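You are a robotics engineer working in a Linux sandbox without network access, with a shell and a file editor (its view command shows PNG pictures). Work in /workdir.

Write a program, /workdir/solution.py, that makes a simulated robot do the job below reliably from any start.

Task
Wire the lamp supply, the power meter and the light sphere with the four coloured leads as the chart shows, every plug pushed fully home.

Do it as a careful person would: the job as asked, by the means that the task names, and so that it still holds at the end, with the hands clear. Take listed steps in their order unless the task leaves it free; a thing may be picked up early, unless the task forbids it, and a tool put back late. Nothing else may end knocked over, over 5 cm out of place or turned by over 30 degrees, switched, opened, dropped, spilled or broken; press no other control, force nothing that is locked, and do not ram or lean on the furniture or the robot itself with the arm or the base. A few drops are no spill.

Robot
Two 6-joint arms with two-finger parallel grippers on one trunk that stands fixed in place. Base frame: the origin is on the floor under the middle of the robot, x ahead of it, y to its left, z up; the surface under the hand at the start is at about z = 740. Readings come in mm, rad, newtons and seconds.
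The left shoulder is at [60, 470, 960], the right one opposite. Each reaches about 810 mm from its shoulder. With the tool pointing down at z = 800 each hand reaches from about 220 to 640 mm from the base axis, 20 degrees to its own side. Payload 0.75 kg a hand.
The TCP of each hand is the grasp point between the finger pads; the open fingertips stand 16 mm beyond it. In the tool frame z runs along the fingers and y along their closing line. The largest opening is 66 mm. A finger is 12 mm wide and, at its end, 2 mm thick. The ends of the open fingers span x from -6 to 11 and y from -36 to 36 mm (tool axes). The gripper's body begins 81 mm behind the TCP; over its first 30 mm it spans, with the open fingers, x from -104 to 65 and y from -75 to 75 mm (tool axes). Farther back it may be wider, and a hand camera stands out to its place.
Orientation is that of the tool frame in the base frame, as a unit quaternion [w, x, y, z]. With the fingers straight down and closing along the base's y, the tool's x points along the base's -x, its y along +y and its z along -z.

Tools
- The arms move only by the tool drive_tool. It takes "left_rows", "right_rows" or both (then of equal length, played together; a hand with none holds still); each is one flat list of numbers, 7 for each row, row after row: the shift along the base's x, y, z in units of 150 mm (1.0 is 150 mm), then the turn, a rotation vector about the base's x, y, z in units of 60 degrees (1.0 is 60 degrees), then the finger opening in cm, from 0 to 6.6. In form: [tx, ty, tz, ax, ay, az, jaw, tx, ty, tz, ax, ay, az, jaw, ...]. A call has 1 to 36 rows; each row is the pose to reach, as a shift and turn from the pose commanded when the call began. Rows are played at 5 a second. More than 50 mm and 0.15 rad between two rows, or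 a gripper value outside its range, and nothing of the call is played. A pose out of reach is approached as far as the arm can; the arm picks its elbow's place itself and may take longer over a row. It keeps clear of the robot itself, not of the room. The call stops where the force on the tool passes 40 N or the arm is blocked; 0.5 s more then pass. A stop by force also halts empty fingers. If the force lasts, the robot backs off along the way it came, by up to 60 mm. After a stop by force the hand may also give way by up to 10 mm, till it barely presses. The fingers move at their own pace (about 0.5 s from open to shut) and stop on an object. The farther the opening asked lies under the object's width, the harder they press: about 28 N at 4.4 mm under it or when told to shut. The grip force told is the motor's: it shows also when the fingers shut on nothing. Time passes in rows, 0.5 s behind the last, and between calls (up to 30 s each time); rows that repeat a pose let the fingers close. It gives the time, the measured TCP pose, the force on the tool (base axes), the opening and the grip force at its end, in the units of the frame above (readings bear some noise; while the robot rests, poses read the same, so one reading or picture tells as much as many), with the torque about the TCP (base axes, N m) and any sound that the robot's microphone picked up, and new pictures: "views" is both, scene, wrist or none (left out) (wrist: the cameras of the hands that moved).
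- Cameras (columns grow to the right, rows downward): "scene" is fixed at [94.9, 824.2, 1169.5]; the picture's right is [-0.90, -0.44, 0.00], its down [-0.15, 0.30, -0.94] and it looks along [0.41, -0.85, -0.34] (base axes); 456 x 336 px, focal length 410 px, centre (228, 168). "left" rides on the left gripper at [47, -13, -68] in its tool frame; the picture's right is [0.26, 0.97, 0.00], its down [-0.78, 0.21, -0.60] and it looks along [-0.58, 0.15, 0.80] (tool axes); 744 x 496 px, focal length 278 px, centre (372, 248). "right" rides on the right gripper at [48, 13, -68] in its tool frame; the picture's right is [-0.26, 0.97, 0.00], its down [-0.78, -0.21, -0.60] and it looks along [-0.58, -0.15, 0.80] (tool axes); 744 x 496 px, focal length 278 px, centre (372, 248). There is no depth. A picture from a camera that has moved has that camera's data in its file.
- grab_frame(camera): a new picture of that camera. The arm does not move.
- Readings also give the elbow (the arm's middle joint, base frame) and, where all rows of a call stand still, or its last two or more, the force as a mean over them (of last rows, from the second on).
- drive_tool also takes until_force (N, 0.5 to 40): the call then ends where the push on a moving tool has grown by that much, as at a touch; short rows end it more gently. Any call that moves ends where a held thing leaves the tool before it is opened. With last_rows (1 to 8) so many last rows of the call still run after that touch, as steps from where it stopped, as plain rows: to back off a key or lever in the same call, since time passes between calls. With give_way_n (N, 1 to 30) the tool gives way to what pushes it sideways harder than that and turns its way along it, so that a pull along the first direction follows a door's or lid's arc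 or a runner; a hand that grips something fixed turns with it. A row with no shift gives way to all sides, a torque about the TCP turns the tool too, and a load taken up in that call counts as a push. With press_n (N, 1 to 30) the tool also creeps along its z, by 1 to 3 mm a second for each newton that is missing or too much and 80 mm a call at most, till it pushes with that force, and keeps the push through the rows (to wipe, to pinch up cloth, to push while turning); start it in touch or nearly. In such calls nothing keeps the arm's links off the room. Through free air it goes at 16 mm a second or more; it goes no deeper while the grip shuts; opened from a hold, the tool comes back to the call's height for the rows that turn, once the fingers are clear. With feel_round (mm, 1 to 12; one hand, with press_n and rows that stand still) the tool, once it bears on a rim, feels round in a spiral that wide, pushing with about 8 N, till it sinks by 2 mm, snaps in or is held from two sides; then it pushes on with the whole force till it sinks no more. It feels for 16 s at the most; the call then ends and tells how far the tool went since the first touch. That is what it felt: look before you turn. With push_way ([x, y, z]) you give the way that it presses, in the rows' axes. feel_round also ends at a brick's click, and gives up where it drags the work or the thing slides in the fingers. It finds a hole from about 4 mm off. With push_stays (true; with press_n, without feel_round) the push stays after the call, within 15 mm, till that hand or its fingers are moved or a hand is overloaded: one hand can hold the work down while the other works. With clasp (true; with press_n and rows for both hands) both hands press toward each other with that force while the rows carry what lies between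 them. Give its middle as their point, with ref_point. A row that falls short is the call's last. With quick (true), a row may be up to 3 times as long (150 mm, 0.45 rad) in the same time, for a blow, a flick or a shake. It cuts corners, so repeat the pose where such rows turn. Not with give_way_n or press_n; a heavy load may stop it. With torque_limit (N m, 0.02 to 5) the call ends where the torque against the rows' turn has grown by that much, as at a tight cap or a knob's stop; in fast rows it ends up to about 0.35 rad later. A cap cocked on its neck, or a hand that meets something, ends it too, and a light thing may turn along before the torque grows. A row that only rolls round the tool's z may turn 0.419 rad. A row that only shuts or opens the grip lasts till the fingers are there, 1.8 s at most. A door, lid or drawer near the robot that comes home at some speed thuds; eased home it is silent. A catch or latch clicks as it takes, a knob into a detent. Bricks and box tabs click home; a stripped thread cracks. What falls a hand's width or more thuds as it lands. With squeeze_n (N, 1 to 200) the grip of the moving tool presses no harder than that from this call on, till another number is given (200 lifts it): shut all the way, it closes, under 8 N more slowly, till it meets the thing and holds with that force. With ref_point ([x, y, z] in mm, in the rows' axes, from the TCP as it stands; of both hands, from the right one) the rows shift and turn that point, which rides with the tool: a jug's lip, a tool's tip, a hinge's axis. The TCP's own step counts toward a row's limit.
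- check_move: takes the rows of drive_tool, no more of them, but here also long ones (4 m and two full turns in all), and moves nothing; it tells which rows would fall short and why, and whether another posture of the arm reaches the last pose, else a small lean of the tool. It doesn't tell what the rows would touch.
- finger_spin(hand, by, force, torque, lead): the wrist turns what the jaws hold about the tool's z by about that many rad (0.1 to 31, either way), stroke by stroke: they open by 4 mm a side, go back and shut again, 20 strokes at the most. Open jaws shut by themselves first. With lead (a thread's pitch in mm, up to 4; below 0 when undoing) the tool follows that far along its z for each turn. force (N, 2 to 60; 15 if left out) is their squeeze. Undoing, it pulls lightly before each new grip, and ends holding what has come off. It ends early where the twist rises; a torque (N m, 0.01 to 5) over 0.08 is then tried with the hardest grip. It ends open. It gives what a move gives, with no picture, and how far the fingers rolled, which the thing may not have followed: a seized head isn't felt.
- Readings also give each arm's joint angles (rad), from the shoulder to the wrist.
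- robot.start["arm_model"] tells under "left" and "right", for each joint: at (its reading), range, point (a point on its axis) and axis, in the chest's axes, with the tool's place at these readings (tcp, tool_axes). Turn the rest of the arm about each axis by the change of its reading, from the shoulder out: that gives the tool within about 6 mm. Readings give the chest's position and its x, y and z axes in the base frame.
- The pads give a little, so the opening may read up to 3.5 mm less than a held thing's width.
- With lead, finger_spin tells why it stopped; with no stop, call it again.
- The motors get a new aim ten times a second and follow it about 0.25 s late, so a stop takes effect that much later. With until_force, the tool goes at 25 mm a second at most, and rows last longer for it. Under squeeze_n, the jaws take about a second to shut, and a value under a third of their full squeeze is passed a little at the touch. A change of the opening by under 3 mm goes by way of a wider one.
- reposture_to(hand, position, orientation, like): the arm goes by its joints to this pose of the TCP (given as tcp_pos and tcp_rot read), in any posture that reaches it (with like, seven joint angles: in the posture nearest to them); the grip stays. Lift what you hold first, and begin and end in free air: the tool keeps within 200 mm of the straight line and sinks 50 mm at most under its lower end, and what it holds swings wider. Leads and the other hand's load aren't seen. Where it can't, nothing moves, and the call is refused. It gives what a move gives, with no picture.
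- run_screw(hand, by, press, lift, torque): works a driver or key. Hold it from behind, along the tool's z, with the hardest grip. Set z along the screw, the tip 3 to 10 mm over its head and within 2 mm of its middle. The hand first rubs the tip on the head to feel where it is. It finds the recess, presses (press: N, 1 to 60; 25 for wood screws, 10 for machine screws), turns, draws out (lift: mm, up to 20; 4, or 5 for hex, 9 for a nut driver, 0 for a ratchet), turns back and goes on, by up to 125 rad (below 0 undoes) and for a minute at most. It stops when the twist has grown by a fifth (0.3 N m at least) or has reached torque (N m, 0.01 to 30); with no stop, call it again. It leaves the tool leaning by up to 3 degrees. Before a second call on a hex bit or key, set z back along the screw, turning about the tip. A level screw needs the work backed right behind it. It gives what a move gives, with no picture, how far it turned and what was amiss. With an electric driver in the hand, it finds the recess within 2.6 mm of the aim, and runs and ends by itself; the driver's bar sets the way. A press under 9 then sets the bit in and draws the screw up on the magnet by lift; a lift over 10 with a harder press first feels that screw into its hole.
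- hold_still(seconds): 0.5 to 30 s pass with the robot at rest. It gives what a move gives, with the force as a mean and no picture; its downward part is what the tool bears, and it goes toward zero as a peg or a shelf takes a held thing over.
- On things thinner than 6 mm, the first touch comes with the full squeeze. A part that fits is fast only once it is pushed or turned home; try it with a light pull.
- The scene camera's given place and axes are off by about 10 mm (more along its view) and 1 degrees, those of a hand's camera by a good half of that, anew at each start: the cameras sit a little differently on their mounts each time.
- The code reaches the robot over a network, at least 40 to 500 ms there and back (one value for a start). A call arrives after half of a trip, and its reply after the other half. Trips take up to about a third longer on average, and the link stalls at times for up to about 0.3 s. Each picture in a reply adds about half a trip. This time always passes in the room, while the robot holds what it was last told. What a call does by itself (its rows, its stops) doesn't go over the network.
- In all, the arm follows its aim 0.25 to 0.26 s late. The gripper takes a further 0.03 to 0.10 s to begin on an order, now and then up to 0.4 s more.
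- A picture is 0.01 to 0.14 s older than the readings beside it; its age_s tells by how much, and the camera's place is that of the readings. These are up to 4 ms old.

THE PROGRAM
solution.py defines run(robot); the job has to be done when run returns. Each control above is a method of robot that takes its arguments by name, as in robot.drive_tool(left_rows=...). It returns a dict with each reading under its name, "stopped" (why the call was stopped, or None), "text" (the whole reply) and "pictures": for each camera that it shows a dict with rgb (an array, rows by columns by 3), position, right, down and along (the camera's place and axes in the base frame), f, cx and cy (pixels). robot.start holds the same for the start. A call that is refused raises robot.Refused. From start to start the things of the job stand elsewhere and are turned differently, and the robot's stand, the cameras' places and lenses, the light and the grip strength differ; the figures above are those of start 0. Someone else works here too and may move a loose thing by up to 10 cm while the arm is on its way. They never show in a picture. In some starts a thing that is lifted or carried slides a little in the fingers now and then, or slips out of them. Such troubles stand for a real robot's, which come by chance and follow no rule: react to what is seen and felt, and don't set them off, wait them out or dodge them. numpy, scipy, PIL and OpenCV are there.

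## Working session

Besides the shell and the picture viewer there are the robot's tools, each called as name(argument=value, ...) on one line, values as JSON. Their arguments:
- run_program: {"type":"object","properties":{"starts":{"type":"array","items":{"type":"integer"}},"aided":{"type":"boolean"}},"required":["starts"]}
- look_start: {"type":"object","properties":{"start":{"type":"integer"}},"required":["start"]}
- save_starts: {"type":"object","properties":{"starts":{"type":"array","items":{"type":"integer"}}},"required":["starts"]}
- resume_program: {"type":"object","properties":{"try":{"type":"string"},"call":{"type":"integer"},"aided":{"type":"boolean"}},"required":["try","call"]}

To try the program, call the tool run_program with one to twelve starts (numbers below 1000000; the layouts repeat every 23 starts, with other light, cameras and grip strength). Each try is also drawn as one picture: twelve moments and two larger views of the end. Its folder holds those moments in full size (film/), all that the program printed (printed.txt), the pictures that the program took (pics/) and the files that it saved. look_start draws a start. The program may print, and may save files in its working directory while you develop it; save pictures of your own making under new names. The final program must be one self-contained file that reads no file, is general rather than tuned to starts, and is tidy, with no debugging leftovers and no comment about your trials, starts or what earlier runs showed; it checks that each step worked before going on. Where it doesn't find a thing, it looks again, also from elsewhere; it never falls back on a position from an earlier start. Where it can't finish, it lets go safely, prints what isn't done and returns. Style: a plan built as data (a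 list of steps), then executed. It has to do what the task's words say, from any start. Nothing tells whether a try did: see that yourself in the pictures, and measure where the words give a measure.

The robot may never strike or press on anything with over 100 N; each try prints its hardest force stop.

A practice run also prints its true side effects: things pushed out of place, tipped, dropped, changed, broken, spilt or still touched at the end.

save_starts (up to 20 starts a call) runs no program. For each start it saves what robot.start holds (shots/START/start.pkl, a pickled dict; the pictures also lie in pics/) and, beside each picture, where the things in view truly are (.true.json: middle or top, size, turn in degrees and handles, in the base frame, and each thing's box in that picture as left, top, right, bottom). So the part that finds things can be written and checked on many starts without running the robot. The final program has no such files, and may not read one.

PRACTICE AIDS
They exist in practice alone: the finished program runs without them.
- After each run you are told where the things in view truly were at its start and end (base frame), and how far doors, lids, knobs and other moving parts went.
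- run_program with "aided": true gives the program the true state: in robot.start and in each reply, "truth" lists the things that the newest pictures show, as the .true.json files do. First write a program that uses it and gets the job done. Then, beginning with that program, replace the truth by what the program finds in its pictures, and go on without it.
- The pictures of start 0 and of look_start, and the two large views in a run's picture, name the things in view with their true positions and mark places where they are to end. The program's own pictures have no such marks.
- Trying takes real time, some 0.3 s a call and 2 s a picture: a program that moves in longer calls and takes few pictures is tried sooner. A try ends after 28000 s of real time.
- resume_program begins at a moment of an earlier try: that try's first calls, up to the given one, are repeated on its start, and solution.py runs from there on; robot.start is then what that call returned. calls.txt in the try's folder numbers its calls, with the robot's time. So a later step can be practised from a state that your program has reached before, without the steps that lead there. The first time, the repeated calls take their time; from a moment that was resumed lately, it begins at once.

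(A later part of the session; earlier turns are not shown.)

```bash
cd /workdir && ls && wc -l src/*.py && cat build.sh && cat devhead.py && df -h . | tail -1
```

```text
__pycache__
an1.py
an2.py
an3.py
an4.py
ba.py
build.sh
dev1.py
dev2.py
dev3.py
dev4.py
devhead.py
devpick.py
devpress.py
ed.py
fing.py
fing2.py
geo.py
kin.py
layouts.py
lg.sh
lib.py
lifts.py
montage.py
pics
plugm.py
runs
sfm.py
shots
show.py
solution.py
src
src_009
src_010
start0
t1.py
t10.py
t2.py
t3.py
t4.py
t5.py
t6.py
t7.py
t8.py
t9.py
t_all.py
t_cal.py
t_dim.py
t_first.py
t_held.py
t_mask.py
t_plug.py
tmp
tr.sh
tset.py
undefined.py
vv.py
xlib.py
  181 src/a_geometry.py
  353 src/b_pictures.py
  340 src/c_plugs.py
  186 src/d_arm.py
  157 src/e_planning.py
  544 src/f_job.py
   63 src/g_main.py
 1824 total
#!/bin/bash
# build.sh [dev parts]: src -> lib.py and solution.py (no argument: the final program)
cd /workdir
cat src/*.py > lib.py
cat lib.py "$@" > solution.py
python3 -m py_compile solution.py


# ---- dev
import pickle,time,traceback,sys
np.set_printoptions(precision=1,suppress=True,linewidth=200)
VIEWS=[];CALLS=[];LIMIT=800
class Enough(Exception): pass
class Spy:
    def __init__(s,r):
        s.r=r;s.start=r.start;s.Refused=r.Refused;s.n=0;s.truth=r.start.get('truth');s.base=set(r.start)|{'taken','truth','left_mean force','right_mean force','stops so far'}
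    def __getattr__(s,k):
        def f(**a):
            if s.n>LIMIT: raise Enough()
            rep=getattr(s.r,k)(**a);s.n+=1
            if rep.get('truth'): s.truth=rep['truth']
            odd={k[:40]:rep[k] for k in rep if k not in s.base and 'allow a turn' not in k and 'stopped in' not in k}
            if odd or rep.get('stopped'): print('      !call',s.n,(rep.get('stopped') or '')[:80],odd or '')
            return rep
        return f
def ps(p):
    e=Rotation.from_matrix(p[:3,:3]).as_euler('ZYX',degrees=True)
    return f"({p[0,3]:.0f},{p[1,3]:.0f},{p[2,3]:.1f} y{e[0]:.0f} u{-e[1]:.0f} r{e[2]:.0f})"
def wrap(owner,name,after=None,before=None):
    old=owner[name] if isinstance(owner,dict) else getattr(owner,name)
    def new(*a,**k):
        if before: before(*a,**k)
        r=old(*a,**k)
        if after: after(r,*a,**k)
        return r
    owner.__setitem__(name,new) if isinstance(owner,dict) else setattr(owner,name,new)
def callers():
    f=sys._getframe();out=[]
    while f:
        if f.f_code.co_name in Job.__dict__: out.append(f.f_code.co_name)
        f=f.f_back
    return out
def _look(v,a):
    v.id=len(VIEWS)
    VIEWS.append(dict(hand=a.hand,tag='<'.join(callers()[:2]),call=a.robot.n,rgb=cv2.imencode('.png',v.rgb.astype(np.uint8))[1],f=v.focal,angles=v.angles,opening=v.opening,tool=v.tool,mount=a.calibration.mount,truth=a.robot.truth,base=a.calibration.base(),force=a.force))
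wrap(Arm,'look',_look)
wrap(Arm,'command',lambda r,a,aims,jaw=None:CALLS.append(dict(call=a.robot.n,hand=a.hand,tag=callers()[0],aims=np.array(aims),aim=a.aim,angles=a.angles,tool=a.tool,force=a.force,opening=a.opening)))
def _obs(r,job,v):
    VIEWS[v.id].update(tool=v.tool,mount=inverse(v.tool)@v.camera,plugs=sum(r.values(),[]),seated=dict(job.depths))
    if 'calibrate' not in callers(): print('    see',v.id,VIEWS[v.id]['tag'][:5],' '.join(c+''.join(map(ps,P)) for c,P in r.items() if P))
wrap(Job,'observe',_obs)
def _cal(r,job,h):
    c=job.arms[h].calibration;VIEWS[-1].update(values=c.values,chain=vars(c.chain))
    print('  CAL',h,c.values[:3],c.values[3:9]*1000,'mount',c.mount[:3,3],len(c.sightings))
wrap(Job,'calibrate',_cal)
wrap(Job,'take',lambda r,job,k,p,g:print('    GRIP',g.arm.opening,g.arm.reply[g.arm.hand+'_grasp_force']),lambda job,k,p,g:print('  TAKE',k,SOCKET_COLOUR[k],ps(p),g.arm.hand,'tilt',g.tilt,'roll',g.roll,'yaw',g.yaw,'cost %.1f'%g.cost,'call',g.arm.robot.n))
wrap(Job,'lay_down',None,lambda job,g:print('  LAY',ps(g),'call',job.hold.arm.robot.n))
wrap(Job,'enter',None,lambda job:print('  ENTER',job.hold.socket,job.hold.arm.hand,np.array(best_roll(job.hold.arm,job.hold.pose,job.hold.socket)),'call',job.hold.arm.robot.n))
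wrap(Job,'push_home',None,lambda job,k:print('  PUSH_HOME',k))
wrap(Job,'judge',lambda r,job,v,k:print('    depth',k,len(VIEWS)-1,'%.1f'%job.depths[k]))
wrap(globals(),'best_order',lambda r,l,s,y:print('ORDER',r,y,' '.join(f'{k}{ps(p)}' for k,p in l.items())))
def _held(r,v,c,e):
    VIEWS[v.id].update(plug=e if r is None else r,colour=c,expected=e)
    if r is None: print('    held',v.id,'NONE')
    else: print('    held',v.id,'m%.2f'%PlugSearch(v,c,v.clear).edge_match(r),'slip',(difference(e,r)*[1,1,1,57,57,57])[[0,1,2,3,4]],'pads',carry(inverse(r)@v.tool,(3.4,0,12)),'up %.1f'%np.degrees(r[2,0]),'tip',pin_tip(r))
wrap(globals(),'find_held_plug',_held)
wrap(globals(),'find_hole',lambda r,v,e,p,reach:print('      hole',None if r is e else r[1:],'TIP',pin_tip(p)-r))
wrap(globals(),'find_seated_plug',lambda r,v,c,k:VIEWS[v.id].update(colour=c,socket=k,plugs=[] if r is None else [r]))
def _track(r,s,g):
    VIEWS[s.view.id].update(plugs=[] if r is None else [r],expected=g);print('    track',s.view.id,r is not None and ps(r))
wrap(LooseSearch,'track',_track)
def _stroke(r,a,t,ru,jaw=None):
    if 'enter' not in callers(): print('    down err',(a.tool-t)[:3,3],'tips %.1f'%min(carry(a.tool,[(8.3,12,16),(8.3,-12,16),(-1.5,0,16)])[:,2]),'F',a.force)
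wrap(Arm,'stroke',_stroke)
wrap(Arm,'push',lambda r,a,sh,f,p:print('    push',np.array(sh),f,'went',(a.tool-a.t0)[:3,3],'F',a.force),lambda a,sh,f,p:setattr(a,'t0',a.tool))
wrap(Job,'draw_out',lambda r,job,k:print('  DRAWN',ps(job.lying[SOCKET_COLOUR[k]][-1].pose)),lambda job,k:print('  DRAW_OUT',k))
wrap(globals(),'leads_over',lambda r,v,c,p:r.sum()>5 and print('    over',v.id,r.sum((0,1))))
wrap(globals(),'upper_lead',lambda r,v,c,p:print('    upper',v.id,c,p,r))
wrap(Arm,'grip',lambda r,a,j:j==0 and 'take' not in callers() and print('    grip',a.opening,'tips',carry(a.tool,FINGERTIP),a.force))
_run=run
def run(robot):
    robot=Spy(robot);t0=time.process_time()
    try: _run(robot)
    except Exception: traceback.print_exc()
    finally:
        print('cpu',round(time.process_time()-t0),'calls',robot.n,'views',len(VIEWS))
        pickle.dump(VIEWS,open('views.pkl','wb'));pickle.dump(CALLS,open('moves.pkl','wb'));print(' '*3000)
/dev/vda        252G  5.8G   76G   8% /
```

```bash
cd /workdir && cat src/a_geometry.py && cat src/d_arm.py
```

```text
"""Wire the lamp supply, the power meter and the light sphere with four leads.

Work is done in the bench frame (mm): the front panels lie in x = 0 and face -x, y runs to the left along the
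row of sockets with 0 in the middle of the meter, and z = 0 is the table top.
"""
import functools
import itertools
from dataclasses import dataclass

import cv2
import numpy as np
from scipy.optimize import least_squares
from scipy.spatial.transform import Rotation

HANDS = ("left", "right")
TABLE_HEIGHT = 740.0
TABLE_EDGE = 200.0

# The instruments: sockets from left to right, with their distance from the middle of the meter.
SOCKETS = ("supply L", "supply N", "meter IN L", "meter IN N", "meter OUT L", "meter OUT N", "sphere L", "sphere N")
SOCKET_Y = np.array([265.0, 215.0, 85.0, 35.0, -35.0, -85.0, -225.0, -275.0])
SOCKET_Z = 45.0
PANEL_FOOT = 2.5
RING_RADIUS = 8.0
# Their three cases, the supply's knob and the mounting lugs, each as two opposite corners of a box.
CASES = np.array([[(0, 171, 0), (180, 309, 84)], [(0, -120, 0), (160, 120, 84)], [(0, -329, 0), (275, -171, 84)],
                  [(45, 213, 0), (120, 267, 104)], [(72, 145, 0), (104, 335, 8)], [(64, -146, 0), (96, 146, 8)],
                  [(122, -355, 0), (154, -145, 8)]], float)
SPHERE_CENTRE, SPHERE_RADIUS = np.array([142.0, -250.0, 200.0]), 104.0

# The chart: each lead and its two sockets, the left one first.
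WIRING = {"red": ("supply L", "meter IN L"), "black": ("supply N", "meter IN N"),
          "yellow": ("meter OUT L", "sphere L"), "blue": ("meter OUT N", "sphere N")}
LEAD_SOCKETS = {colour: [SOCKETS.index(name) for name in names] for colour, names in WIRING.items()}
SOCKET_COLOUR = {socket: colour for colour, sockets in LEAD_SOCKETS.items() for socket in sockets}

# A plug's frame sits in the middle of its body, with x toward the pin.
BODY_HALF = np.array([16.0, 6.5, 6.5])
PIN_LENGTH = 17.0
PIN_TIP = BODY_HALF[0] + PIN_LENGTH
PIN_RADIUS = 2.0
RELIEF_END = -26.0
CABLE_RADIUS = 2.2
CABLE_LENGTH = 325.0

OPEN = 66.0
PAD_MIDDLE = (3.4, 0, 12)
FINGERTIP = (8.3, 0, 16)
FINGERS_DOWN = np.diag([-1.0, 1.0, -1.0])


class Trouble(Exception):
    """A step did not work out."""


class Snag(Trouble):
    """A hand, or the plug in it, is caught by something."""


# ---------------------------------------------------------------- geometry

def rot(vector):
    return cv2.Rodrigues(np.asarray(vector, float))[0]


def rot_vector(matrix):
    return Rotation.from_matrix(matrix).as_rotvec()


def frame(position=(0, 0, 0), axes=np.eye(3)):
    pose = np.eye(4)
    pose[:3, :3], pose[:3, 3] = axes, position
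    return pose


def nudge(six):
    """The pose made of a shift and a rotation vector."""
    return frame(six[:3], rot(six[3:]))


def inverse(pose):
    return frame(-pose[:3, 3] @ pose[:3, :3], pose[:3, :3].T)


def carry(pose, points):
    return np.asarray(points, float) @ pose[:3, :3].T + pose[:3, 3]


def difference(pose, other):
    """Shift and rotation vector that lead from pose to other, in the axes of pose."""
    step = inverse(pose) @ other
    return np.r_[step[:3, 3], rot_vector(step[:3, :3])]


def turned(yaw=0.0, pitch=0.0, roll=0.0):
    """Axes turned by yaw about z, rolled about their x and then pitched nose up (degrees)."""
    return Rotation.from_euler("ZXY", [yaw, roll, -pitch], degrees=True).as_matrix()


def heading(pose):
    return np.degrees(np.arctan2(pose[1, 0], pose[0, 0]))


def shifted(pose, shift):
    return frame(shift) @ pose


def level(pose):
    return frame(pose[:3, 3], turned(heading(pose)))


def pitch_of(pose):
    return np.degrees(np.arcsin(pose[2, 0]))


def apart(pose, other):
    return np.linalg.norm(pose[:3, 3] - other[:3, 3])


def blend(pose, other, share):
    return pose @ nudge(difference(pose, other) * share)


def unit(vectors):
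    return vectors / (np.linalg.norm(vectors, axis=-1, keepdims=True) + 1e-12)


class Chain:
    """Kinematics of one arm in the base frame, from the model that the robot tells."""
    MOVING = [0, 1, 3, 4, 5, 6]

    def __init__(self, start, hand):
        model = start["arm_model"][hand]
        chest = np.array(start["chest position"])
        self.rest = np.array(model["at"])[self.MOVING]
        self.limits = np.array(model["range"])[self.MOVING]
        self.points = np.array(model["point"])[self.MOVING] + chest
        self.axes = unit(np.array(model["axis"])[self.MOVING])
        self.tool = frame(model["tcp"] + chest, Rotation.from_matrix(np.transpose(model["tool_axes"])).as_matrix())

    def links(self, angles):
        poses = [np.eye(4)]
        for axis, point, angle in zip(self.axes, self.points, angles - self.rest):
            turn = rot(axis * angle)
            poses.append(poses[-1] @ frame(point - turn @ point, turn))
        return poses

    def forward(self, angles):
        return self.links(angles)[-1] @ self.tool

    def jacobian(self, angles):
        links = np.array(self.links(angles))
        pose = links[-1] @ self.tool
        axes = np.einsum("nij,nj->ni", links[:-1, :3, :3], self.axes)
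        points = np.einsum("nij,nj->ni", links[:-1, :3, :3], self.points) + links[:-1, :3, 3]
        return pose, np.vstack([np.cross(axes, pose[:3, 3] - points).T, axes.T])

    def sharpen(self, angles, pose):
        """The joint readings, made more exact by the tool pose that was read with them."""
        angles = np.array(angles, float)[self.MOVING]
        found, jacobian = self.jacobian(angles)
        weight = np.array([1, 1, 1, 300, 300, 300])
        miss = np.r_[pose[:3, 3] - found[:3, 3], rot_vector(pose[:3, :3] @ found[:3, :3].T)]
        rows = np.vstack([jacobian * weight[:, None], 20 * np.eye(6)])
        return angles + np.linalg.lstsq(rows, np.r_[miss * weight, np.zeros(6)], rcond=None)[0]

    def solve(self, goal, angles, margin=0.02):
        """Joint angles near the given ones that reach the goal, or None."""
        angles = np.array(angles, float)
        for _ in range(25):
            pose, jacobian = self.jacobian(angles)
            miss = np.r_[goal[:3, 3] - pose[:3, 3], rot_vector(goal[:3, :3] @ pose[:3, :3].T)]
            step = np.linalg.lstsq(jacobian, miss, rcond=None)[0]
            size = np.abs(step).max()
            angles += step * min(1.0, 0.4 / (size + 1e-12))
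            if size < 1e-4:
                inside = (angles > self.limits[:, 0] + margin) & (angles < self.limits[:, 1] - margin)
                return angles if inside.all() and np.linalg.norm(miss[:3]) < 1 else None
        return None


# ---------------------------------------------------------------- arms

def read_tool(reply, hand):
    w, x, y, z = reply[hand + "_tcp_rot"]
    return frame(reply[hand + "_tcp_pos"], Rotation.from_quat([x, y, z, w]).as_matrix())


def read_camera(picture):
    axes = np.transpose([picture["right"], picture["down"], picture["along"]])
    return frame(picture["position"], Rotation.from_matrix(axes).as_matrix())


def tool_pose(position, yaw=0.0, tilt=0.0, roll=0.0):
    """The tool with its fingers tilted forward from straight down."""
    return frame(position, turned(yaw, tilt, roll) @ FINGERS_DOWN)


HAND_POINTS = np.array([*itertools.product((-104, -60, -20, 20, 65), (-75, -37, 0, 37, 75), (-81, -111)),
                        *itertools.product((-55, 0, 55), (-55, 0, 55), (-150, -200, -250)),
                        *itertools.product((35, 62), (-28, 28), (-62,))], float)


def hand_clearance(tool, opening, boxes=CASES):
    """How far the hand, but for its fingertips, stays from the table, the sphere and the boxes."""
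    fingers = np.concatenate(finger_solids(opening))
    points = carry(tool, np.r_[HAND_POINTS, fingers[fingers[:, 2] < 0]])
    outside = np.maximum(boxes[:, 0] - points[:, None], points[:, None] - boxes[:, 1]).max(2)
    return min(outside.min(), points[:, 2].min(), np.linalg.norm(points - SPHERE_CENTRE, axis=1).min() - SPHERE_RADIUS)


class Arm:
    """One arm, moved in true poses of the bench frame.

    Each joint trails its command by its friction, so each is commanded that much ahead of where it is to be.
    """
    FRICTION = np.array([0.003, 0.014, 0.0105, 0.002, 0.005, 0.002])
    STICKING = np.array([0.007, 0.020, 0.015, 0.010, 0.010, 0.012])
    STIFFNESS = np.array([80, 220, 300, 70, 150, 60]) * 1000.0

    def __init__(self, robot, hand):
        self.robot, self.hand = robot, hand
        self.side = 1 if hand == "left" else -1
        self.chain = Chain(robot.start, hand)
        self.told_mount = inverse(read_tool(robot.start, hand)) @ read_camera(robot.start["pictures"][hand])
        self.calibration = Calibration(self.chain, self.told_mount)
        self.jaw = OPEN
        self.read(robot.start)
        self.aim = self.angles.copy()
        self.parked = False

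    def read(self, reply):
        self.reply = reply
        self.angles = self.chain.sharpen(reply[self.hand + "_joint angles"], read_tool(reply, self.hand))
        self.opening = reply[self.hand + "_grip_width"]
        self.force = np.array(reply.get(self.hand + "_mean force", reply[self.hand + "_force"]))

    @property
    def tool(self):
        return self.calibration.tool(self.angles)

    def look(self):
        """A picture from where the hand is."""
        picture = self.robot.grab_frame(camera=self.hand)["pictures"][self.hand]
        pose = read_camera(picture) @ inverse(self.told_mount)
        self.angles = self.chain.sharpen(self.reply[self.hand + "_joint angles"], pose)
        view = View(picture, self.angles, self.opening)
        self.calibration.place(view)
        return view

    def room(self, tool):
        """How far the joints stay from their ends, and the wrist from lying straight (rad); below 0 out of reach."""
        angles = self.calibration.angles(tool, self.chain.rest, margin=0.0)
        return -1.0 if angles is None else min(np.abs(angles[:, None] - self.chain.limits).min(), angles[4] - 0.15)

    def within_reach(self, tool):
        """This pose, drawn toward the arm's own side until it is easy to reach and clear of everything."""
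        home = carry(self.calibration.base(), [290, 300 * self.side, 0])
        for share in np.arange(0, 1, 0.06):
            pose = shifted(tool, (home - tool[:3, 3]) * [share, share, 0])
            if self.room(pose) > 0.06 and hand_clearance(pose, OPEN) > 20:
                return pose
        raise Trouble(f"the {self.hand} hand cannot get near {np.round(tool[:3, 3])}")

    def gaze(self, point, distance, tilt=15.0, yaw=0.0):
        """A pose from which the camera sees a point below the fingers."""
        tool = tool_pose((0, 0, 0), yaw, tilt)
        sight = self.calibration.mount[:3, 3] + distance * unit(np.array([-0.27, 0.07 * self.side, 1]))
        return self.within_reach(shifted(tool, point - carry(tool, sight)))

    def path(self, poses, pace=35.0, start=None):
        """Joint angles along straight lines through the poses, slowing at the end."""
        angles = self.angles if start is None else start
        poses = [self.calibration.tool(angles)] + list(poses)
        steps = np.array([difference(a, b) for a, b in zip(poses, poses[1:])])
        rows = np.maximum(np.linalg.norm(steps[:, :3], axis=1) / pace,
                          np.linalg.norm(steps[:, 3:], axis=1) / min(0.11, pace / 150))
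        marks = np.r_[0, np.cumsum(rows + 1e-6)]
        speeds = np.r_[0.5, np.ones(int(marks[-1])), 0.5, 0.2]
        track = []
        for at in np.interp(np.cumsum(speeds) / speeds.sum() * marks[-1], marks, np.arange(len(marks))):
            leg = min(int(at), len(steps) - 1)
            angles = self.solve(blend(poses[leg], poses[leg + 1], at - leg), angles)
            track.append(angles)
        return track

    def solve(self, tool, near):
        angles = self.calibration.angles(tool, near, margin=-0.02)
        if angles is None:
            raise Trouble(f"the {self.hand} hand cannot reach {np.round(tool[:3, 3])}")
        return angles

    def move(self, *poses, pace=35.0, jaw=None):
        self.follow(self.path(poses, pace), jaw)
        self.aim = self.angles + np.clip(self.aim - self.angles, -self.STICKING, self.STICKING)

    def follow(self, track, jaw=None):
        """Go through joint angles. A hand that meets something goes back the way it came."""
        track = [self.angles] + track
        ahead, aims = np.clip(self.aim - self.angles, -self.FRICTION, self.FRICTION), []
        for before, angles in zip(track, track[1:]):
            ahead = np.clip(ahead + 20 * (angles - before), -self.FRICTION, self.FRICTION)
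            aims.append(angles + ahead)
        self.command(aims, jaw)
        stop = self.reply["stopped"]
        if stop and ("force" in stop or "blocked" in stop):
            self.command(track[np.linalg.norm(np.array(track) - self.angles, axis=1).argmin()::-1])
            raise Snag(f"the {self.hand} hand met something on its way")
        if stop:
            raise Trouble(f"the {self.hand} hand lost what it held")

    def stroke(self, tool, run_up, jaw=None):
        """Draw back and come up to a pose, always in the same rhythm, so that friction acts the same each time."""
        shares = (0.6, 1, 1, 0.85, 0.6, 0.35, 0.15, 0.04, 0, 0)
        self.follow([self.solve(shifted(tool, -share * np.array(run_up)), self.angles) for share in shares], jaw)

    def approach(self, tool, run_up, jaw):
        """Come to a pose in strokes. The first ends short of it, and each makes up for the miss of the last."""
        correction = np.zeros(3)
        for short in (0.5, 0, 0, 0):
            goal = shifted(tool, -short * np.array(run_up))
            self.stroke(shifted(goal, correction), run_up, jaw)
            miss = (goal - self.tool)[:3, 3]
            if not short and np.linalg.norm(miss) < 1.5:
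                break
            correction += np.clip(miss, -6, 6)

    def push(self, shift, force, point):
        """Go on by a shift, and bear along x with that much more force at a point of the tool.

        The joints are not equally soft, so each is commanded ahead by its own share of the load.
        """
        pose, jacobian = self.chain.jacobian(self.angles)
        way = self.calibration.base()[0, :3]
        load = jacobian.T @ np.r_[way, np.cross(pose[:3, :3] @ point, way)] / self.STIFFNESS
        change = self.solve(shifted(self.tool, shift), self.angles) - self.angles + force * load
        shares = np.r_[np.linspace(0, 1, 3 + int(abs(shift[0]) / 2))[1:], 1, 1]
        self.command(self.aim + np.outer(shares, change))

    def relax(self):
        self.command([(self.aim + self.angles) / 2, self.angles, self.angles])

    def grip(self, jaw):
        self.command([self.aim, self.aim], jaw)

    def command(self, aims, jaw=None):
        """Play joint aims as rows of the drive tool."""
        self.jaw, self.parked = self.jaw if jaw is None else jaw, False
        origin = last = self.chain.forward(self.aim)
        rows = []
        for count, aim in enumerate(np.clip(aims, *(self.chain.limits + [0.01, -0.01]).T), 1):
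            goal = self.chain.forward(aim)
            step = difference(last, goal)
            parts = 1 + int(max(np.linalg.norm(step[:3]) / 48, np.linalg.norm(step[3:]) / 0.14))
            for part in range(1, parts + 1):
                pose = blend(last, goal, part / parts)
                rows += [*(pose[:3, 3] - origin[:3, 3]) / 150,
                         *rot_vector(pose[:3, :3] @ origin[:3, :3].T) / np.radians(60), self.jaw / 10]
            last, self.aim = goal, aim
            if len(rows) >= 7 * 30 or count == len(aims):
                self.read(self.robot.drive_tool(**{self.hand + "_rows": [float(value) for value in rows]}))
                if self.reply["stopped"] or any("out of reach" in key for key in self.reply):
                    self.aim = self.angles.copy()
                    return
                origin, rows = goal, []
```

```bash
cd /workdir && cat src/e_planning.py src/g_main.py
```

```text
# ---------------------------------------------------------------- planning

GRASP_OPENING = 24.0
TIP_GAP = 1.5
CARRY_HEIGHT = 72.0
TAUT = 280.0


@dataclass
class Grasp:
    """How an arm takes a lying plug: the fingers' tilt along it, their roll about it, and from which end."""
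    arm: Arm
    tilt: float
    roll: float = 0.0
    yaw: float = 0.0
    cost: float = 0.0

    def tool(self, plug, along=-3.0):
        """The tool's pose with the fingertips beside the plug's body, nearly down to its underside."""
        axes = turned(0, self.tilt) @ FINGERS_DOWN
        tips = frame(-np.array([(axes @ PAD_MIDDLE)[0], 0, (axes @ FINGERTIP)[2] + BODY_HALF[2]]), axes)
        rise = max(TIP_GAP, 0.5 * GRASP_OPENING * np.sin(np.radians(abs(self.roll))))
        return plug @ frame((along, 0, rise), turned(self.yaw, 0, self.roll)) @ tips

    def above(self, plug):
        return shifted(self.tool(plug), level(plug)[:3, :3] @ turned(self.yaw) @ [-18, 0, 30])


def pose_cost(arm, tools, boxes):
    """What speaks against these poses: joints near their ends and little room round the hand."""
    clearance = min(hand_clearance(tool, GRASP_OPENING, boxes) for tool in tools)
    room = min(arm.room(tool) for tool in tools) if clearance > 4 else -1
    return np.inf if room < 0.04 else max(0, 0.2 - room) * 12 + max(0, 14 - clearance) / 8


def tilt_cost(tilt):
    return abs(tilt - 23) / 12


def best_grasp(arm, tilt, plug, boxes, yaw=0.0):
    best = Grasp(arm, tilt, cost=np.inf)
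    for roll in (0, -10, 10, -20, 20, -28, 28):
        grasp = Grasp(arm, tilt, roll, yaw, (roll / 14) ** 2)
        if grasp.cost < best.cost:
            grasp.cost += pose_cost(arm, (grasp.tool(plug), grasp.above(plug)), boxes)
            best = min(best, grasp, key=lambda option: option.cost)
    return best


def best_roll(arm, held, socket):
    """The cost and the roll about the pin with which an arm best puts a plug, held like this, into a socket."""
    best = (np.inf, 0.0)
    for roll in -arm.side * np.array([0, 8, 16, 24, 32]):
        if (roll / 22) ** 2 < best[0]:
            tools = [plug_in(socket, depth, roll) @ inverse(held) for depth in (-25, PIN_LENGTH + 3)]
            best = min(best, ((roll / 22) ** 2 + pose_cost(arm, tools, CASES), roll))
    across = abs(carry(arm.calibration.base(), arm.chain.points[0])[1] - SOCKET_Y[socket])
    return best[0] + max(0, across - 400) / 60, best[1]


def direct_grasp(arms, plug, socket, boxes):
    """The best grasp with which a plug can go straight into a socket, or None."""
    best = None
    for arm, tilt in itertools.product(arms, (23, 29, 35, 41, 15)):
        cost = tilt_cost(tilt) + best_roll(arm, inverse(Grasp(arm, tilt).tool(np.eye(4))), socket)[0]
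        if cost < (best.cost if best else 6):
            grasp = best_grasp(arm, tilt, plug, boxes)
            grasp.cost += cost
            best = grasp if grasp.cost < (best.cost if best else 6) else best
    return best


def cable_course(plug, other):
    """Roughly where the cable between two plugs runs, seen from above."""
    ends = [carry(pose, (RELIEF_END, 0, 0))[:2] for pose in (plug, other)]
    t = np.linspace(0, 1, 33)[:, None]
    for bulge in range(240, -1, -10):
        course = ((1 - t) ** 2 * ((1 + 2 * t) * ends[0] - 3 * t * bulge * plug[:2, 0])
                  + t ** 2 * ((3 - 2 * t) * ends[1] - 3 * (1 - t) * bulge * other[:2, 0]))
        if np.linalg.norm(np.diff(course, axis=0), axis=1).sum() <= CABLE_LENGTH:
            break
    return np.r_[[plug[:2, 3]], course, [other[:2, 3]]]


def gaps(points, others):
    """How far each of the points is from the nearest of the others."""
    return np.linalg.norm(np.reshape(points, (-1, 1, 2)) - others, axis=2).min(1)


def nearness(points, others, within):
    return max(0.0, 1 - gaps(points, others).min() / within)


def in_front_of(socket):
    return np.array([(x, SOCKET_Y[socket]) for x in range(-120, 0, 10)])


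def other_end(socket):
    return sum(LEAD_SOCKETS[SOCKET_COLOUR[socket]]) - socket


def dragged(plug, socket):
    """Where a loose plug comes to lie when the other end of its lead goes into a socket."""
    side = np.sign(plug[1, 3] - SOCKET_Y[socket])
    if abs(plug[1, 3] - SOCKET_Y[socket]) < TAUT:
        return plug
    return frame((min(plug[0, 3] - 15, -70), SOCKET_Y[socket] + side * TAUT, BODY_HALF[2]), turned(side * 65))


def best_order(lying, seated, layers):
    """The order of the sockets in which the leads get least in each other's way.

    lying is {socket: its loose plug}; of two ends, the one with the higher layer lies on top. An end that is lifted
    from under another lead winds round it, which leads that are bound for opposite sides are too short for.
    """
    def end(socket, done):
        if socket in done:
            return plug_in(socket, PIN_LENGTH)
        plug = lying.get(socket)
        pulled = plug is not None and other_end(socket) in done and other_end(socket) not in seated
        return dragged(plug, other_end(socket)) if pulled else plug

    @functools.cache
    def course(socket, done):
        plug, partner = end(socket, done), end(other_end(socket), done)
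        return plug[None, :2, 3] if partner is None else cable_course(plug, partner)

    def leg(socket, done):
        return course(socket, done & {socket, other_end(socket)})[:20]

    @functools.cache
    def step_cost(socket, done):
        own, partner = leg(socket, done), other_end(socket)
        cost = sum(3 * nearness(own[0], in_front_of(k), 45) for k in done)
        for other in (done | set(lying)) - {socket, partner}:
            moved = other in done and other not in seated
            on_top = 1 if moved else (1 + np.sign(layers[other] - layers[socket])) / 2
            crossing = min(1, 1.5 * nearness(own, leg(other, done), 25))
            cost += on_top * crossing * (6 if SOCKET_Y[other] * SOCKET_Y[socket] < 0 else 0.5 if other in done else 2.5)
            cost += (0.7 + 2.3 * on_top) * nearness(own[0], leg(other, done), 40)
        if partner in lying and partner not in done:
            span = (lying[partner][1, 3] - SOCKET_Y[socket]) * np.sign(socket - partner)
            cost += max(0, span - 220) / 60 + min(6, max(0, 70 - span) / 20)
        return cost

    @functools.cache
    def rest(done, last):
        options = []
        for socket in set(lying) - done:
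            cost, order = rest(done | {socket}, socket)
            detour = 0 if last is None else abs(SOCKET_Y[socket] - SOCKET_Y[last]) / 2000
            options.append((cost + step_cost(socket, done) + detour, [socket] + order))
        return min(options, default=(0, []))

    return rest(frozenset(seated), None)[1]


# ---------------------------------------------------------------- the plan

@dataclass
class Step:
    action: str
    target: object
    tries: int = 2

    def __str__(self):
        names = SOCKETS[self.target] if self.target in SOCKET_COLOUR else self.target
        return f"{self.action} {' and '.join(np.atleast_1d(names))}"


SURVEY = [Step("find", colour, tries=1) for colour in WIRING]
PREPARATION = [*(Step("calibrate", hand) for hand in HANDS), *SURVEY,
               *(Step("compare", colours, tries=1) for colours in itertools.combinations(WIRING, 2))]
INSPECTION = [Step("inspect", socket, tries=1) for socket in range(len(SOCKETS))]
FINISH = [Step("park", hand) for hand in HANDS]
ROUNDS = 5


def wiring_plan(job):
    """The steps that are still needed, as things stand."""
    lying = {}
    for colour, sockets in LEAD_SOCKETS.items():
        lying.update(zip([socket for socket in sockets if socket not in job.depths], job.known(colour)))
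    order = best_order(lying, job.depths, job.layers)
    order += [socket for socket in job.undone() if socket not in order]
    return [Step("connect", socket, tries=5) for socket in order] + INSPECTION


def execute(robot, job, steps):
    for step in steps:
        for _ in range(step.tries):
            try:
                getattr(job, step.action)(step.target)
                print(f"{step}: done")
                break
            except (Trouble, robot.Refused) as trouble:
                print(f"{step}: {trouble}")
                recover(robot, job, isinstance(trouble, Snag))


def recover(robot, job, caught):
    for way_out in (lambda: job.let_go(caught), lambda: job.let_go(True), job.open_hands):
        try:
            return way_out()
        except (Trouble, robot.Refused) as trouble:
            print(f"letting go: {trouble}")


def run(robot):
    job = Job(robot)
    execute(robot, job, PREPARATION)
    for _ in range(ROUNDS):
        if job.ready and job.undone():
            execute(robot, job, SURVEY)
            execute(robot, job, wiring_plan(job))
    execute(robot, job, FINISH)
    for socket in job.undone():
        print(f"Not done: the {SOCKET_COLOUR[socket]} plug is not home in {SOCKETS[socket]}.")
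    if not job.undone():
        print("All eight plugs are home.")
```

```bash
cd /workdir && sed -n 1,290p src/f_job.py
```

```text
# ---------------------------------------------------------------- the job

# Places to look from, for the left hand (mirrored for the right): x, y, z, yaw, tilt.
FIRST_LOOKS = [(-175, 110, 155, 0, 45), (-200, 60, 140, -10, 50), (-170, 200, 160, -15, 48), (-210, 160, 130, 10, 50)]
FURTHER_LOOKS = [(-150, 90, 120, -15, 25), (-130, 220, 110, 15, 30), (-160, 170, 190, 0, 0), (-190, 310, 220, 0, 0),
                 (-190, 40, 220, -10, 0)]
SURE = 0.62
HOME = PIN_LENGTH - 1.2
PATIENCE = 3
# The stretch of a plug's axis that no other lead may cover, by how often the plug has been drawn out.
CLEAR_STRETCH = [(-36, 15), (-22, 15), (-5, 15)]
RUN_UP = (18, 0, 0)


def spiral(count):
    """Where to aim, beside the middle of a socket, after so many well aimed misses."""
    return 0.6 * np.sqrt(max(count - 1, 0)) * np.array([0, np.sin(2.4 * count), np.cos(2.4 * count)])


@dataclass
class Sighting:
    """A plug that was seen lying on the table."""
    pose: np.ndarray
    trust: float


@dataclass
class Hold:
    """A plug between the fingers, with its pose in the tool frame and the place on the table that it came from."""
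    socket: int
    grasp: Grasp
    pose: np.ndarray
    origin: np.ndarray

    @property
    def arm(self):
        return self.grasp.arm

    @property
    def colour(self):
        return SOCKET_COLOUR[self.socket]

    @property
    def plug(self):
        return self.arm.tool @ self.pose

    def tool_for(self, plug):
        return plug @ inverse(self.pose)

    def push(self, line, travel, force):
        """Push the plug on along x, and steer it toward the line through a point."""
        off_line = np.clip((line - self.plug[:3, 3])[1:], -3, 3)
        self.arm.push((travel, *0.7 * off_line), force, carry(self.pose, (BODY_HALF[0], 0, 0)))

    def check(self):
        """See how the plug lies in the fingers now. Gives the picture."""
        view = self.arm.look()
        flat_sides = 10 < self.arm.opening < 13.5
        plug = find_held_plug(view, self.colour, view.tool @ self.pose) if flat_sides else None
        if plug is None:
            raise Trouble(f"the {self.colour} plug is not properly in the fingers")
        seen = inverse(view.tool) @ plug
        slid = np.linalg.norm(pin_tip(seen) - pin_tip(self.pose)) > 1
        self.pose = seen if slid else blend(self.pose, seen, 0.5)
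        return view

    def check_alone(self):
        """See that no other lead has come up with the plug: it would stay in place in the picture as the hand rises."""
        riding = leads_over(self.arm.look(), self.colour, self.plug)
        if riding.sum() > 12:
            self.arm.move(shifted(self.arm.tool, (0, 0, 28)), pace=14)
            again = leads_over(self.arm.look(), self.colour, self.plug)
            riding = np.minimum(cv2.dilate(riding, np.ones((17, 17))), again)
        if riding.sum() > 12:
            raise Snag(f"another lead hangs over the {self.colour} plug")

    def roll_for_socket(self):
        """The roll about the pin with which the plug goes in; Trouble if it is not held well enough for that."""
        cost, roll = best_roll(self.arm, self.pose, self.socket)
        pads = carry(inverse(self.pose), PAD_MIDDLE)
        if cost == np.inf or not -14 < pads[0] < 6.5 or abs(pads[1]) > 1.5 or pads[2] > 5:
            raise Trouble(f"the {self.colour} plug sits badly in the fingers")
        return roll


class Job:
    def __init__(self, robot):
        self.arms = {hand: Arm(robot, hand) for hand in HANDS}
        self.ready = []
        self.lying = {colour: [] for colour in WIRING}
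        self.depths = {}
        self.layers = np.zeros(len(SOCKETS))
        self.mishaps = [0] * len(SOCKETS)
        self.draws = [0] * len(SOCKETS)
        self.hold = None

    def undone(self):
        return [socket for socket in range(len(SOCKETS)) if self.depths.get(socket, 0) < HOME]

    # ------------------------------------------------------------ moving about

    def boxes(self):
        """The instruments and the plugs in their sockets."""
        plugs = [socket_point(socket) + [(-45, -9, -9), (0, 9, 9)] for socket in self.depths]
        return np.array([*CASES, *plugs])

    def travel(self, arm, tool, jaw=OPEN):
        """Take an empty hand to a pose, over the leads and away from the instruments; the other arm makes room."""
        for other in self.arms.values():
            if other is not arm:
                self.park(other.hand)
        arm.move(*self.way_round(arm, tool), tool, jaw=jaw)

    def way_round(self, arm, tool):
        if apart(arm.tool, tool) < 30:
            return []
        raised = [shifted(pose, np.array([-0.4, 0, 1]) * max(0, 90 - pose[2, 3])) for pose in (arm.tool, tool)]
        middle = [arm.within_reach(blend(*raised, share)) for share in (0.25, 0.5, 0.75)]
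        return [pose if arm.room(pose) > 0.03 else arm.within_reach(pose) for pose in (raised[0], *middle, raised[1])]

    def park(self, hand):
        arm = self.arms[hand]
        if not arm.parked:
            tool = arm.calibration.base() @ tool_pose((290, 400 * arm.side, 1000), 0, 10)
            arm.move(*self.way_round(arm, tool), tool, pace=45, jaw=OPEN)
            arm.parked = True

    # ------------------------------------------------------------ looking

    def calibrate(self, hand):
        """Find the row of sockets, and from it how this arm and its camera truly stand."""
        arm, views = self.arms[hand], []
        calibration = arm.calibration
        calibration.restart(self.ready[0].calibration.values[:2] if self.ready else None)

        def look(x, y, z, yaw, tilt):
            self.travel(arm, arm.within_reach(tool_pose((x, y * arm.side, z), yaw * arm.side, tilt)))
            views.append(arm.look())
            if len(views) in (1, 4):
                calibration.mount = fit_mount(views, arm.told_mount)
            calibration.place(views[-1])
            return views[-1], find_rings(views[-1])

        for place in FIRST_LOOKS:
            named = name_rings(*look(*place))
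            if named:
                break
        else:
            raise Trouble(f"the {hand} camera does not find the row of sockets")
        misfit = calibration.add(views[-1], named)
        for place in FURTHER_LOOKS:
            named = match_rings(*look(*place), 25)
            misfit = calibration.add(views[-1], named) if named else misfit
        if misfit > 1.2 or len(calibration.sightings) < 4:
            raise Trouble(f"the {hand} camera's pictures of the sockets do not agree")
        self.ready.append(arm)
        for view in views:
            calibration.place(view)
            self.observe(view)

    def missing(self, colour):
        return sum(socket not in self.depths for socket in LEAD_SOCKETS[colour])

    def known(self, colour, trust=SURE):
        """The plugs of a lead that are known to lie on the table, from left to right."""
        best = sorted(self.lying[colour], key=lambda seen: -seen.trust)[:self.missing(colour)]
        return sorted((seen.pose for seen in best if seen.trust > trust), key=lambda pose: -pose[1, 3])

    def ends(self, colour):
        """The poses of a lead's plugs, in their sockets or on the table."""
        return [plug_in(k, PIN_LENGTH) for k in LEAD_SOCKETS[colour] if k in self.depths] + self.known(colour, 0.5)

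    def observe(self, view):
        """Bring what is known of the lying plugs up to date. Gives what the picture shows: {colour: [pose]}."""
        sight, shown = table_in_sight(view, self.boxes()), {}
        for colour in filter(self.missing, WIRING):
            found = [Sighting(pose, trust) for trust, pose in LooseSearch(view, colour, sight).find_all()]
            for old in self.lying[colour]:
                same = [new for new in found if apart(new.pose, old.pose) < 14]
                body = view.project(carry(old.pose, [(x, 0, 3) for x in range(-20, 13, 4)]))
                gone = sample(sight, body).min() > 0.99 and sample(view.masks[colour], body).mean() < 0.3
                if same and same[0].pose[:3, 0] @ old.pose[:3, 0] > 0.9:
                    same[0].trust = max(same[0].trust, old.trust)
                elif not gone and not (same and same[0].trust > min(SURE, old.trust)):
                    found = [new for new in found if all(new is not twin for twin in same)] + [old]
            fresh = [seen for seen in found if all(seen is not old for old in self.lying[colour])]
            self.lying[colour], shown[colour] = found, [seen.pose for seen in fresh if seen.trust > SURE]
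        return shown

    def note(self, colour, plug, trust):
        others = [seen for seen in self.lying[colour] if apart(seen.pose, plug) > 20]
        self.lying[colour] = others + [Sighting(plug, trust)]

    def doubt(self, colour):
        for seen in self.lying[colour]:
            seen.trust = min(seen.trust, SURE)

    def look_at(self, point, distance, tilt=15.0, yaw=0.0):
        """A picture of a point, by the arm at work if that is near enough."""
        def handicap(arm):
            return -arm.side * carry(inverse(arm.calibration.base()), point)[1] + 160 * arm.parked

        if not self.ready:
            raise Trouble("neither hand has found the instruments")
        arm = min(self.ready, key=handicap)
        self.travel(arm, arm.gaze(point, distance, tilt, yaw))
        return arm.look()

    def find(self, colour):
        """Look until a lead's loose plugs are known: first where they may be, then all over the table."""
        hints = sorted(self.lying[colour], key=lambda seen: -seen.trust)[:3]
        middle = SOCKET_Y[LEAD_SOCKETS[colour]].mean()
        across = sorted(range(-420, 421, 140), key=lambda y: (y * middle < 0, abs(y - middle)))
        looks = [(seen.pose[:3, 3], 230, 10, 0) for seen in hints]
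        looks += [((x, y, 0), 260, tilt, 0) for y in across for x, tilt in ((-90, 15), (-210, -10))]
        looks += [(seen.pose[:3, 3], 190, 20, yaw) for seen in hints for yaw in (-35, 35)]
        for point, distance, tilt, yaw in looks:
            if len(self.known(colour)) == self.missing(colour):
                return self.known(colour)
            self.observe(self.look_at(np.array(point, float), distance, tilt, yaw))
        plugs = self.known(colour) or self.known(colour, 0.3)
        if not plugs:
            raise Trouble(f"no loose {colour} plug is to be seen")
        return plugs

    def plug_for(self, socket):
        return self.find(SOCKET_COLOUR[socket])[0 if socket < other_end(socket) else -1]

    def compare(self, colours):
        """If two leads cross, see which of them lies on top."""
        courses = [cable_course(*ends) for ends in map(self.ends, colours) if len(ends) == 2]
        if len(courses) == 2 and gaps(*courses).min() < 20:
            point = np.r_[courses[0][gaps(*courses).argmin()], 0]
            verdicts = (upper_lead(self.look_at(point, distance, -10), colours, point) for distance in (200, 160))
            upper = next(filter(None, verdicts), None)
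            for colour in colours if upper else ():
                self.layers[LEAD_SOCKETS[colour]] += 1 if colour == upper else -1

    # ------------------------------------------------------------ taking and laying down

    def hover(self, colour, plug, grasp):
        """Bring the open hand over a loose plug. Gives a picture from there and the plug's pose in it."""
        for _ in range(4):
            if pose_cost(grasp.arm, [grasp.tool(resting(plug))], self.boxes()) == np.inf:
                raise Trouble(f"the {colour} plug needs another grasp")
            self.travel(grasp.arm, grasp.above(resting(plug)), jaw=40)
            view = grasp.arm.look()
            shown = [pose for pose in self.observe(view)[colour] if apart(pose, plug) < 40]
            before, plug = plug, shown[0] if shown else LooseSearch(view, colour, view.clear).track(plug)
            if plug is None:
                self.doubt(colour)
                raise Trouble(f"the {colour} plug is not where it was")
            self.note(colour, before, 0.0)
            self.note(colour, plug, 1.0)
            if apart(before, plug) < 12 and before[:3, 0] @ plug[:3, 0] > 0.96:
                break
        return view, plug

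    def take(self, socket, plug, grasp):
        """Pick a plug up. The first stroke ends above it and shows by how much the arm misses."""
        arm, colour = grasp.arm, SOCKET_COLOUR[socket]
        view, plug = self.hover(colour, plug, grasp)
        along, correction = free_spot(view, colour, plug), np.zeros(3)
        self.doubt(colour)
        for height, most in ((12, 12), (0, 3), (0, 1.5), (0, 0)):
            goal = shifted(grasp.tool(resting(plug), along), (0, 0, height))
            arm.stroke(shifted(goal, correction), (0, 0, -20), jaw=GRASP_OPENING)
            view = arm.look()
            correction += np.clip((goal - view.tool)[:3, 3], -most, 12)
            search = LooseSearch(view, colour, view.clear)
            seen = search.track(plug)
            plug = plug if seen is None else seen
            if search.covered(plug, *CLEAR_STRETCH[min(self.draws[socket], 2)]):
                raise Snag(f"another lead lies over the {colour} plug")
            miss = (grasp.tool(resting(plug), along) - view.tool)[:3, 3]
            if np.linalg.norm(miss[:2]) < 3.5 and -1.8 < miss[2] < 2.5:
                break
        arm.grip(0)
        self.note(colour, plug, 0.0)
        self.hold = Hold(socket, grasp, between_pads(inverse(arm.tool) @ plug), resting(plug))
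        if arm.opening < 3 or arm.reply["stopped"]:
            raise Trouble(f"the fingers did not close on the {colour} plug")
        arm.move(shifted(arm.tool, (0, 0, 10)), shifted(grasp.above(resting(plug)), (0, 0, 8)), pace=14)
        self.hold.check_alone()
        self.layers[socket] = self.layers.max() + 1

    def carry_to(self, goal):
        """Carry the held plug to a pose, over the other leads and clear of the plugs that are in."""
        def raised(plug):
            return shifted(plug, (min(0, -65 - plug[0, 3]), 0, CARRY_HEIGHT - plug[2, 3]))
```

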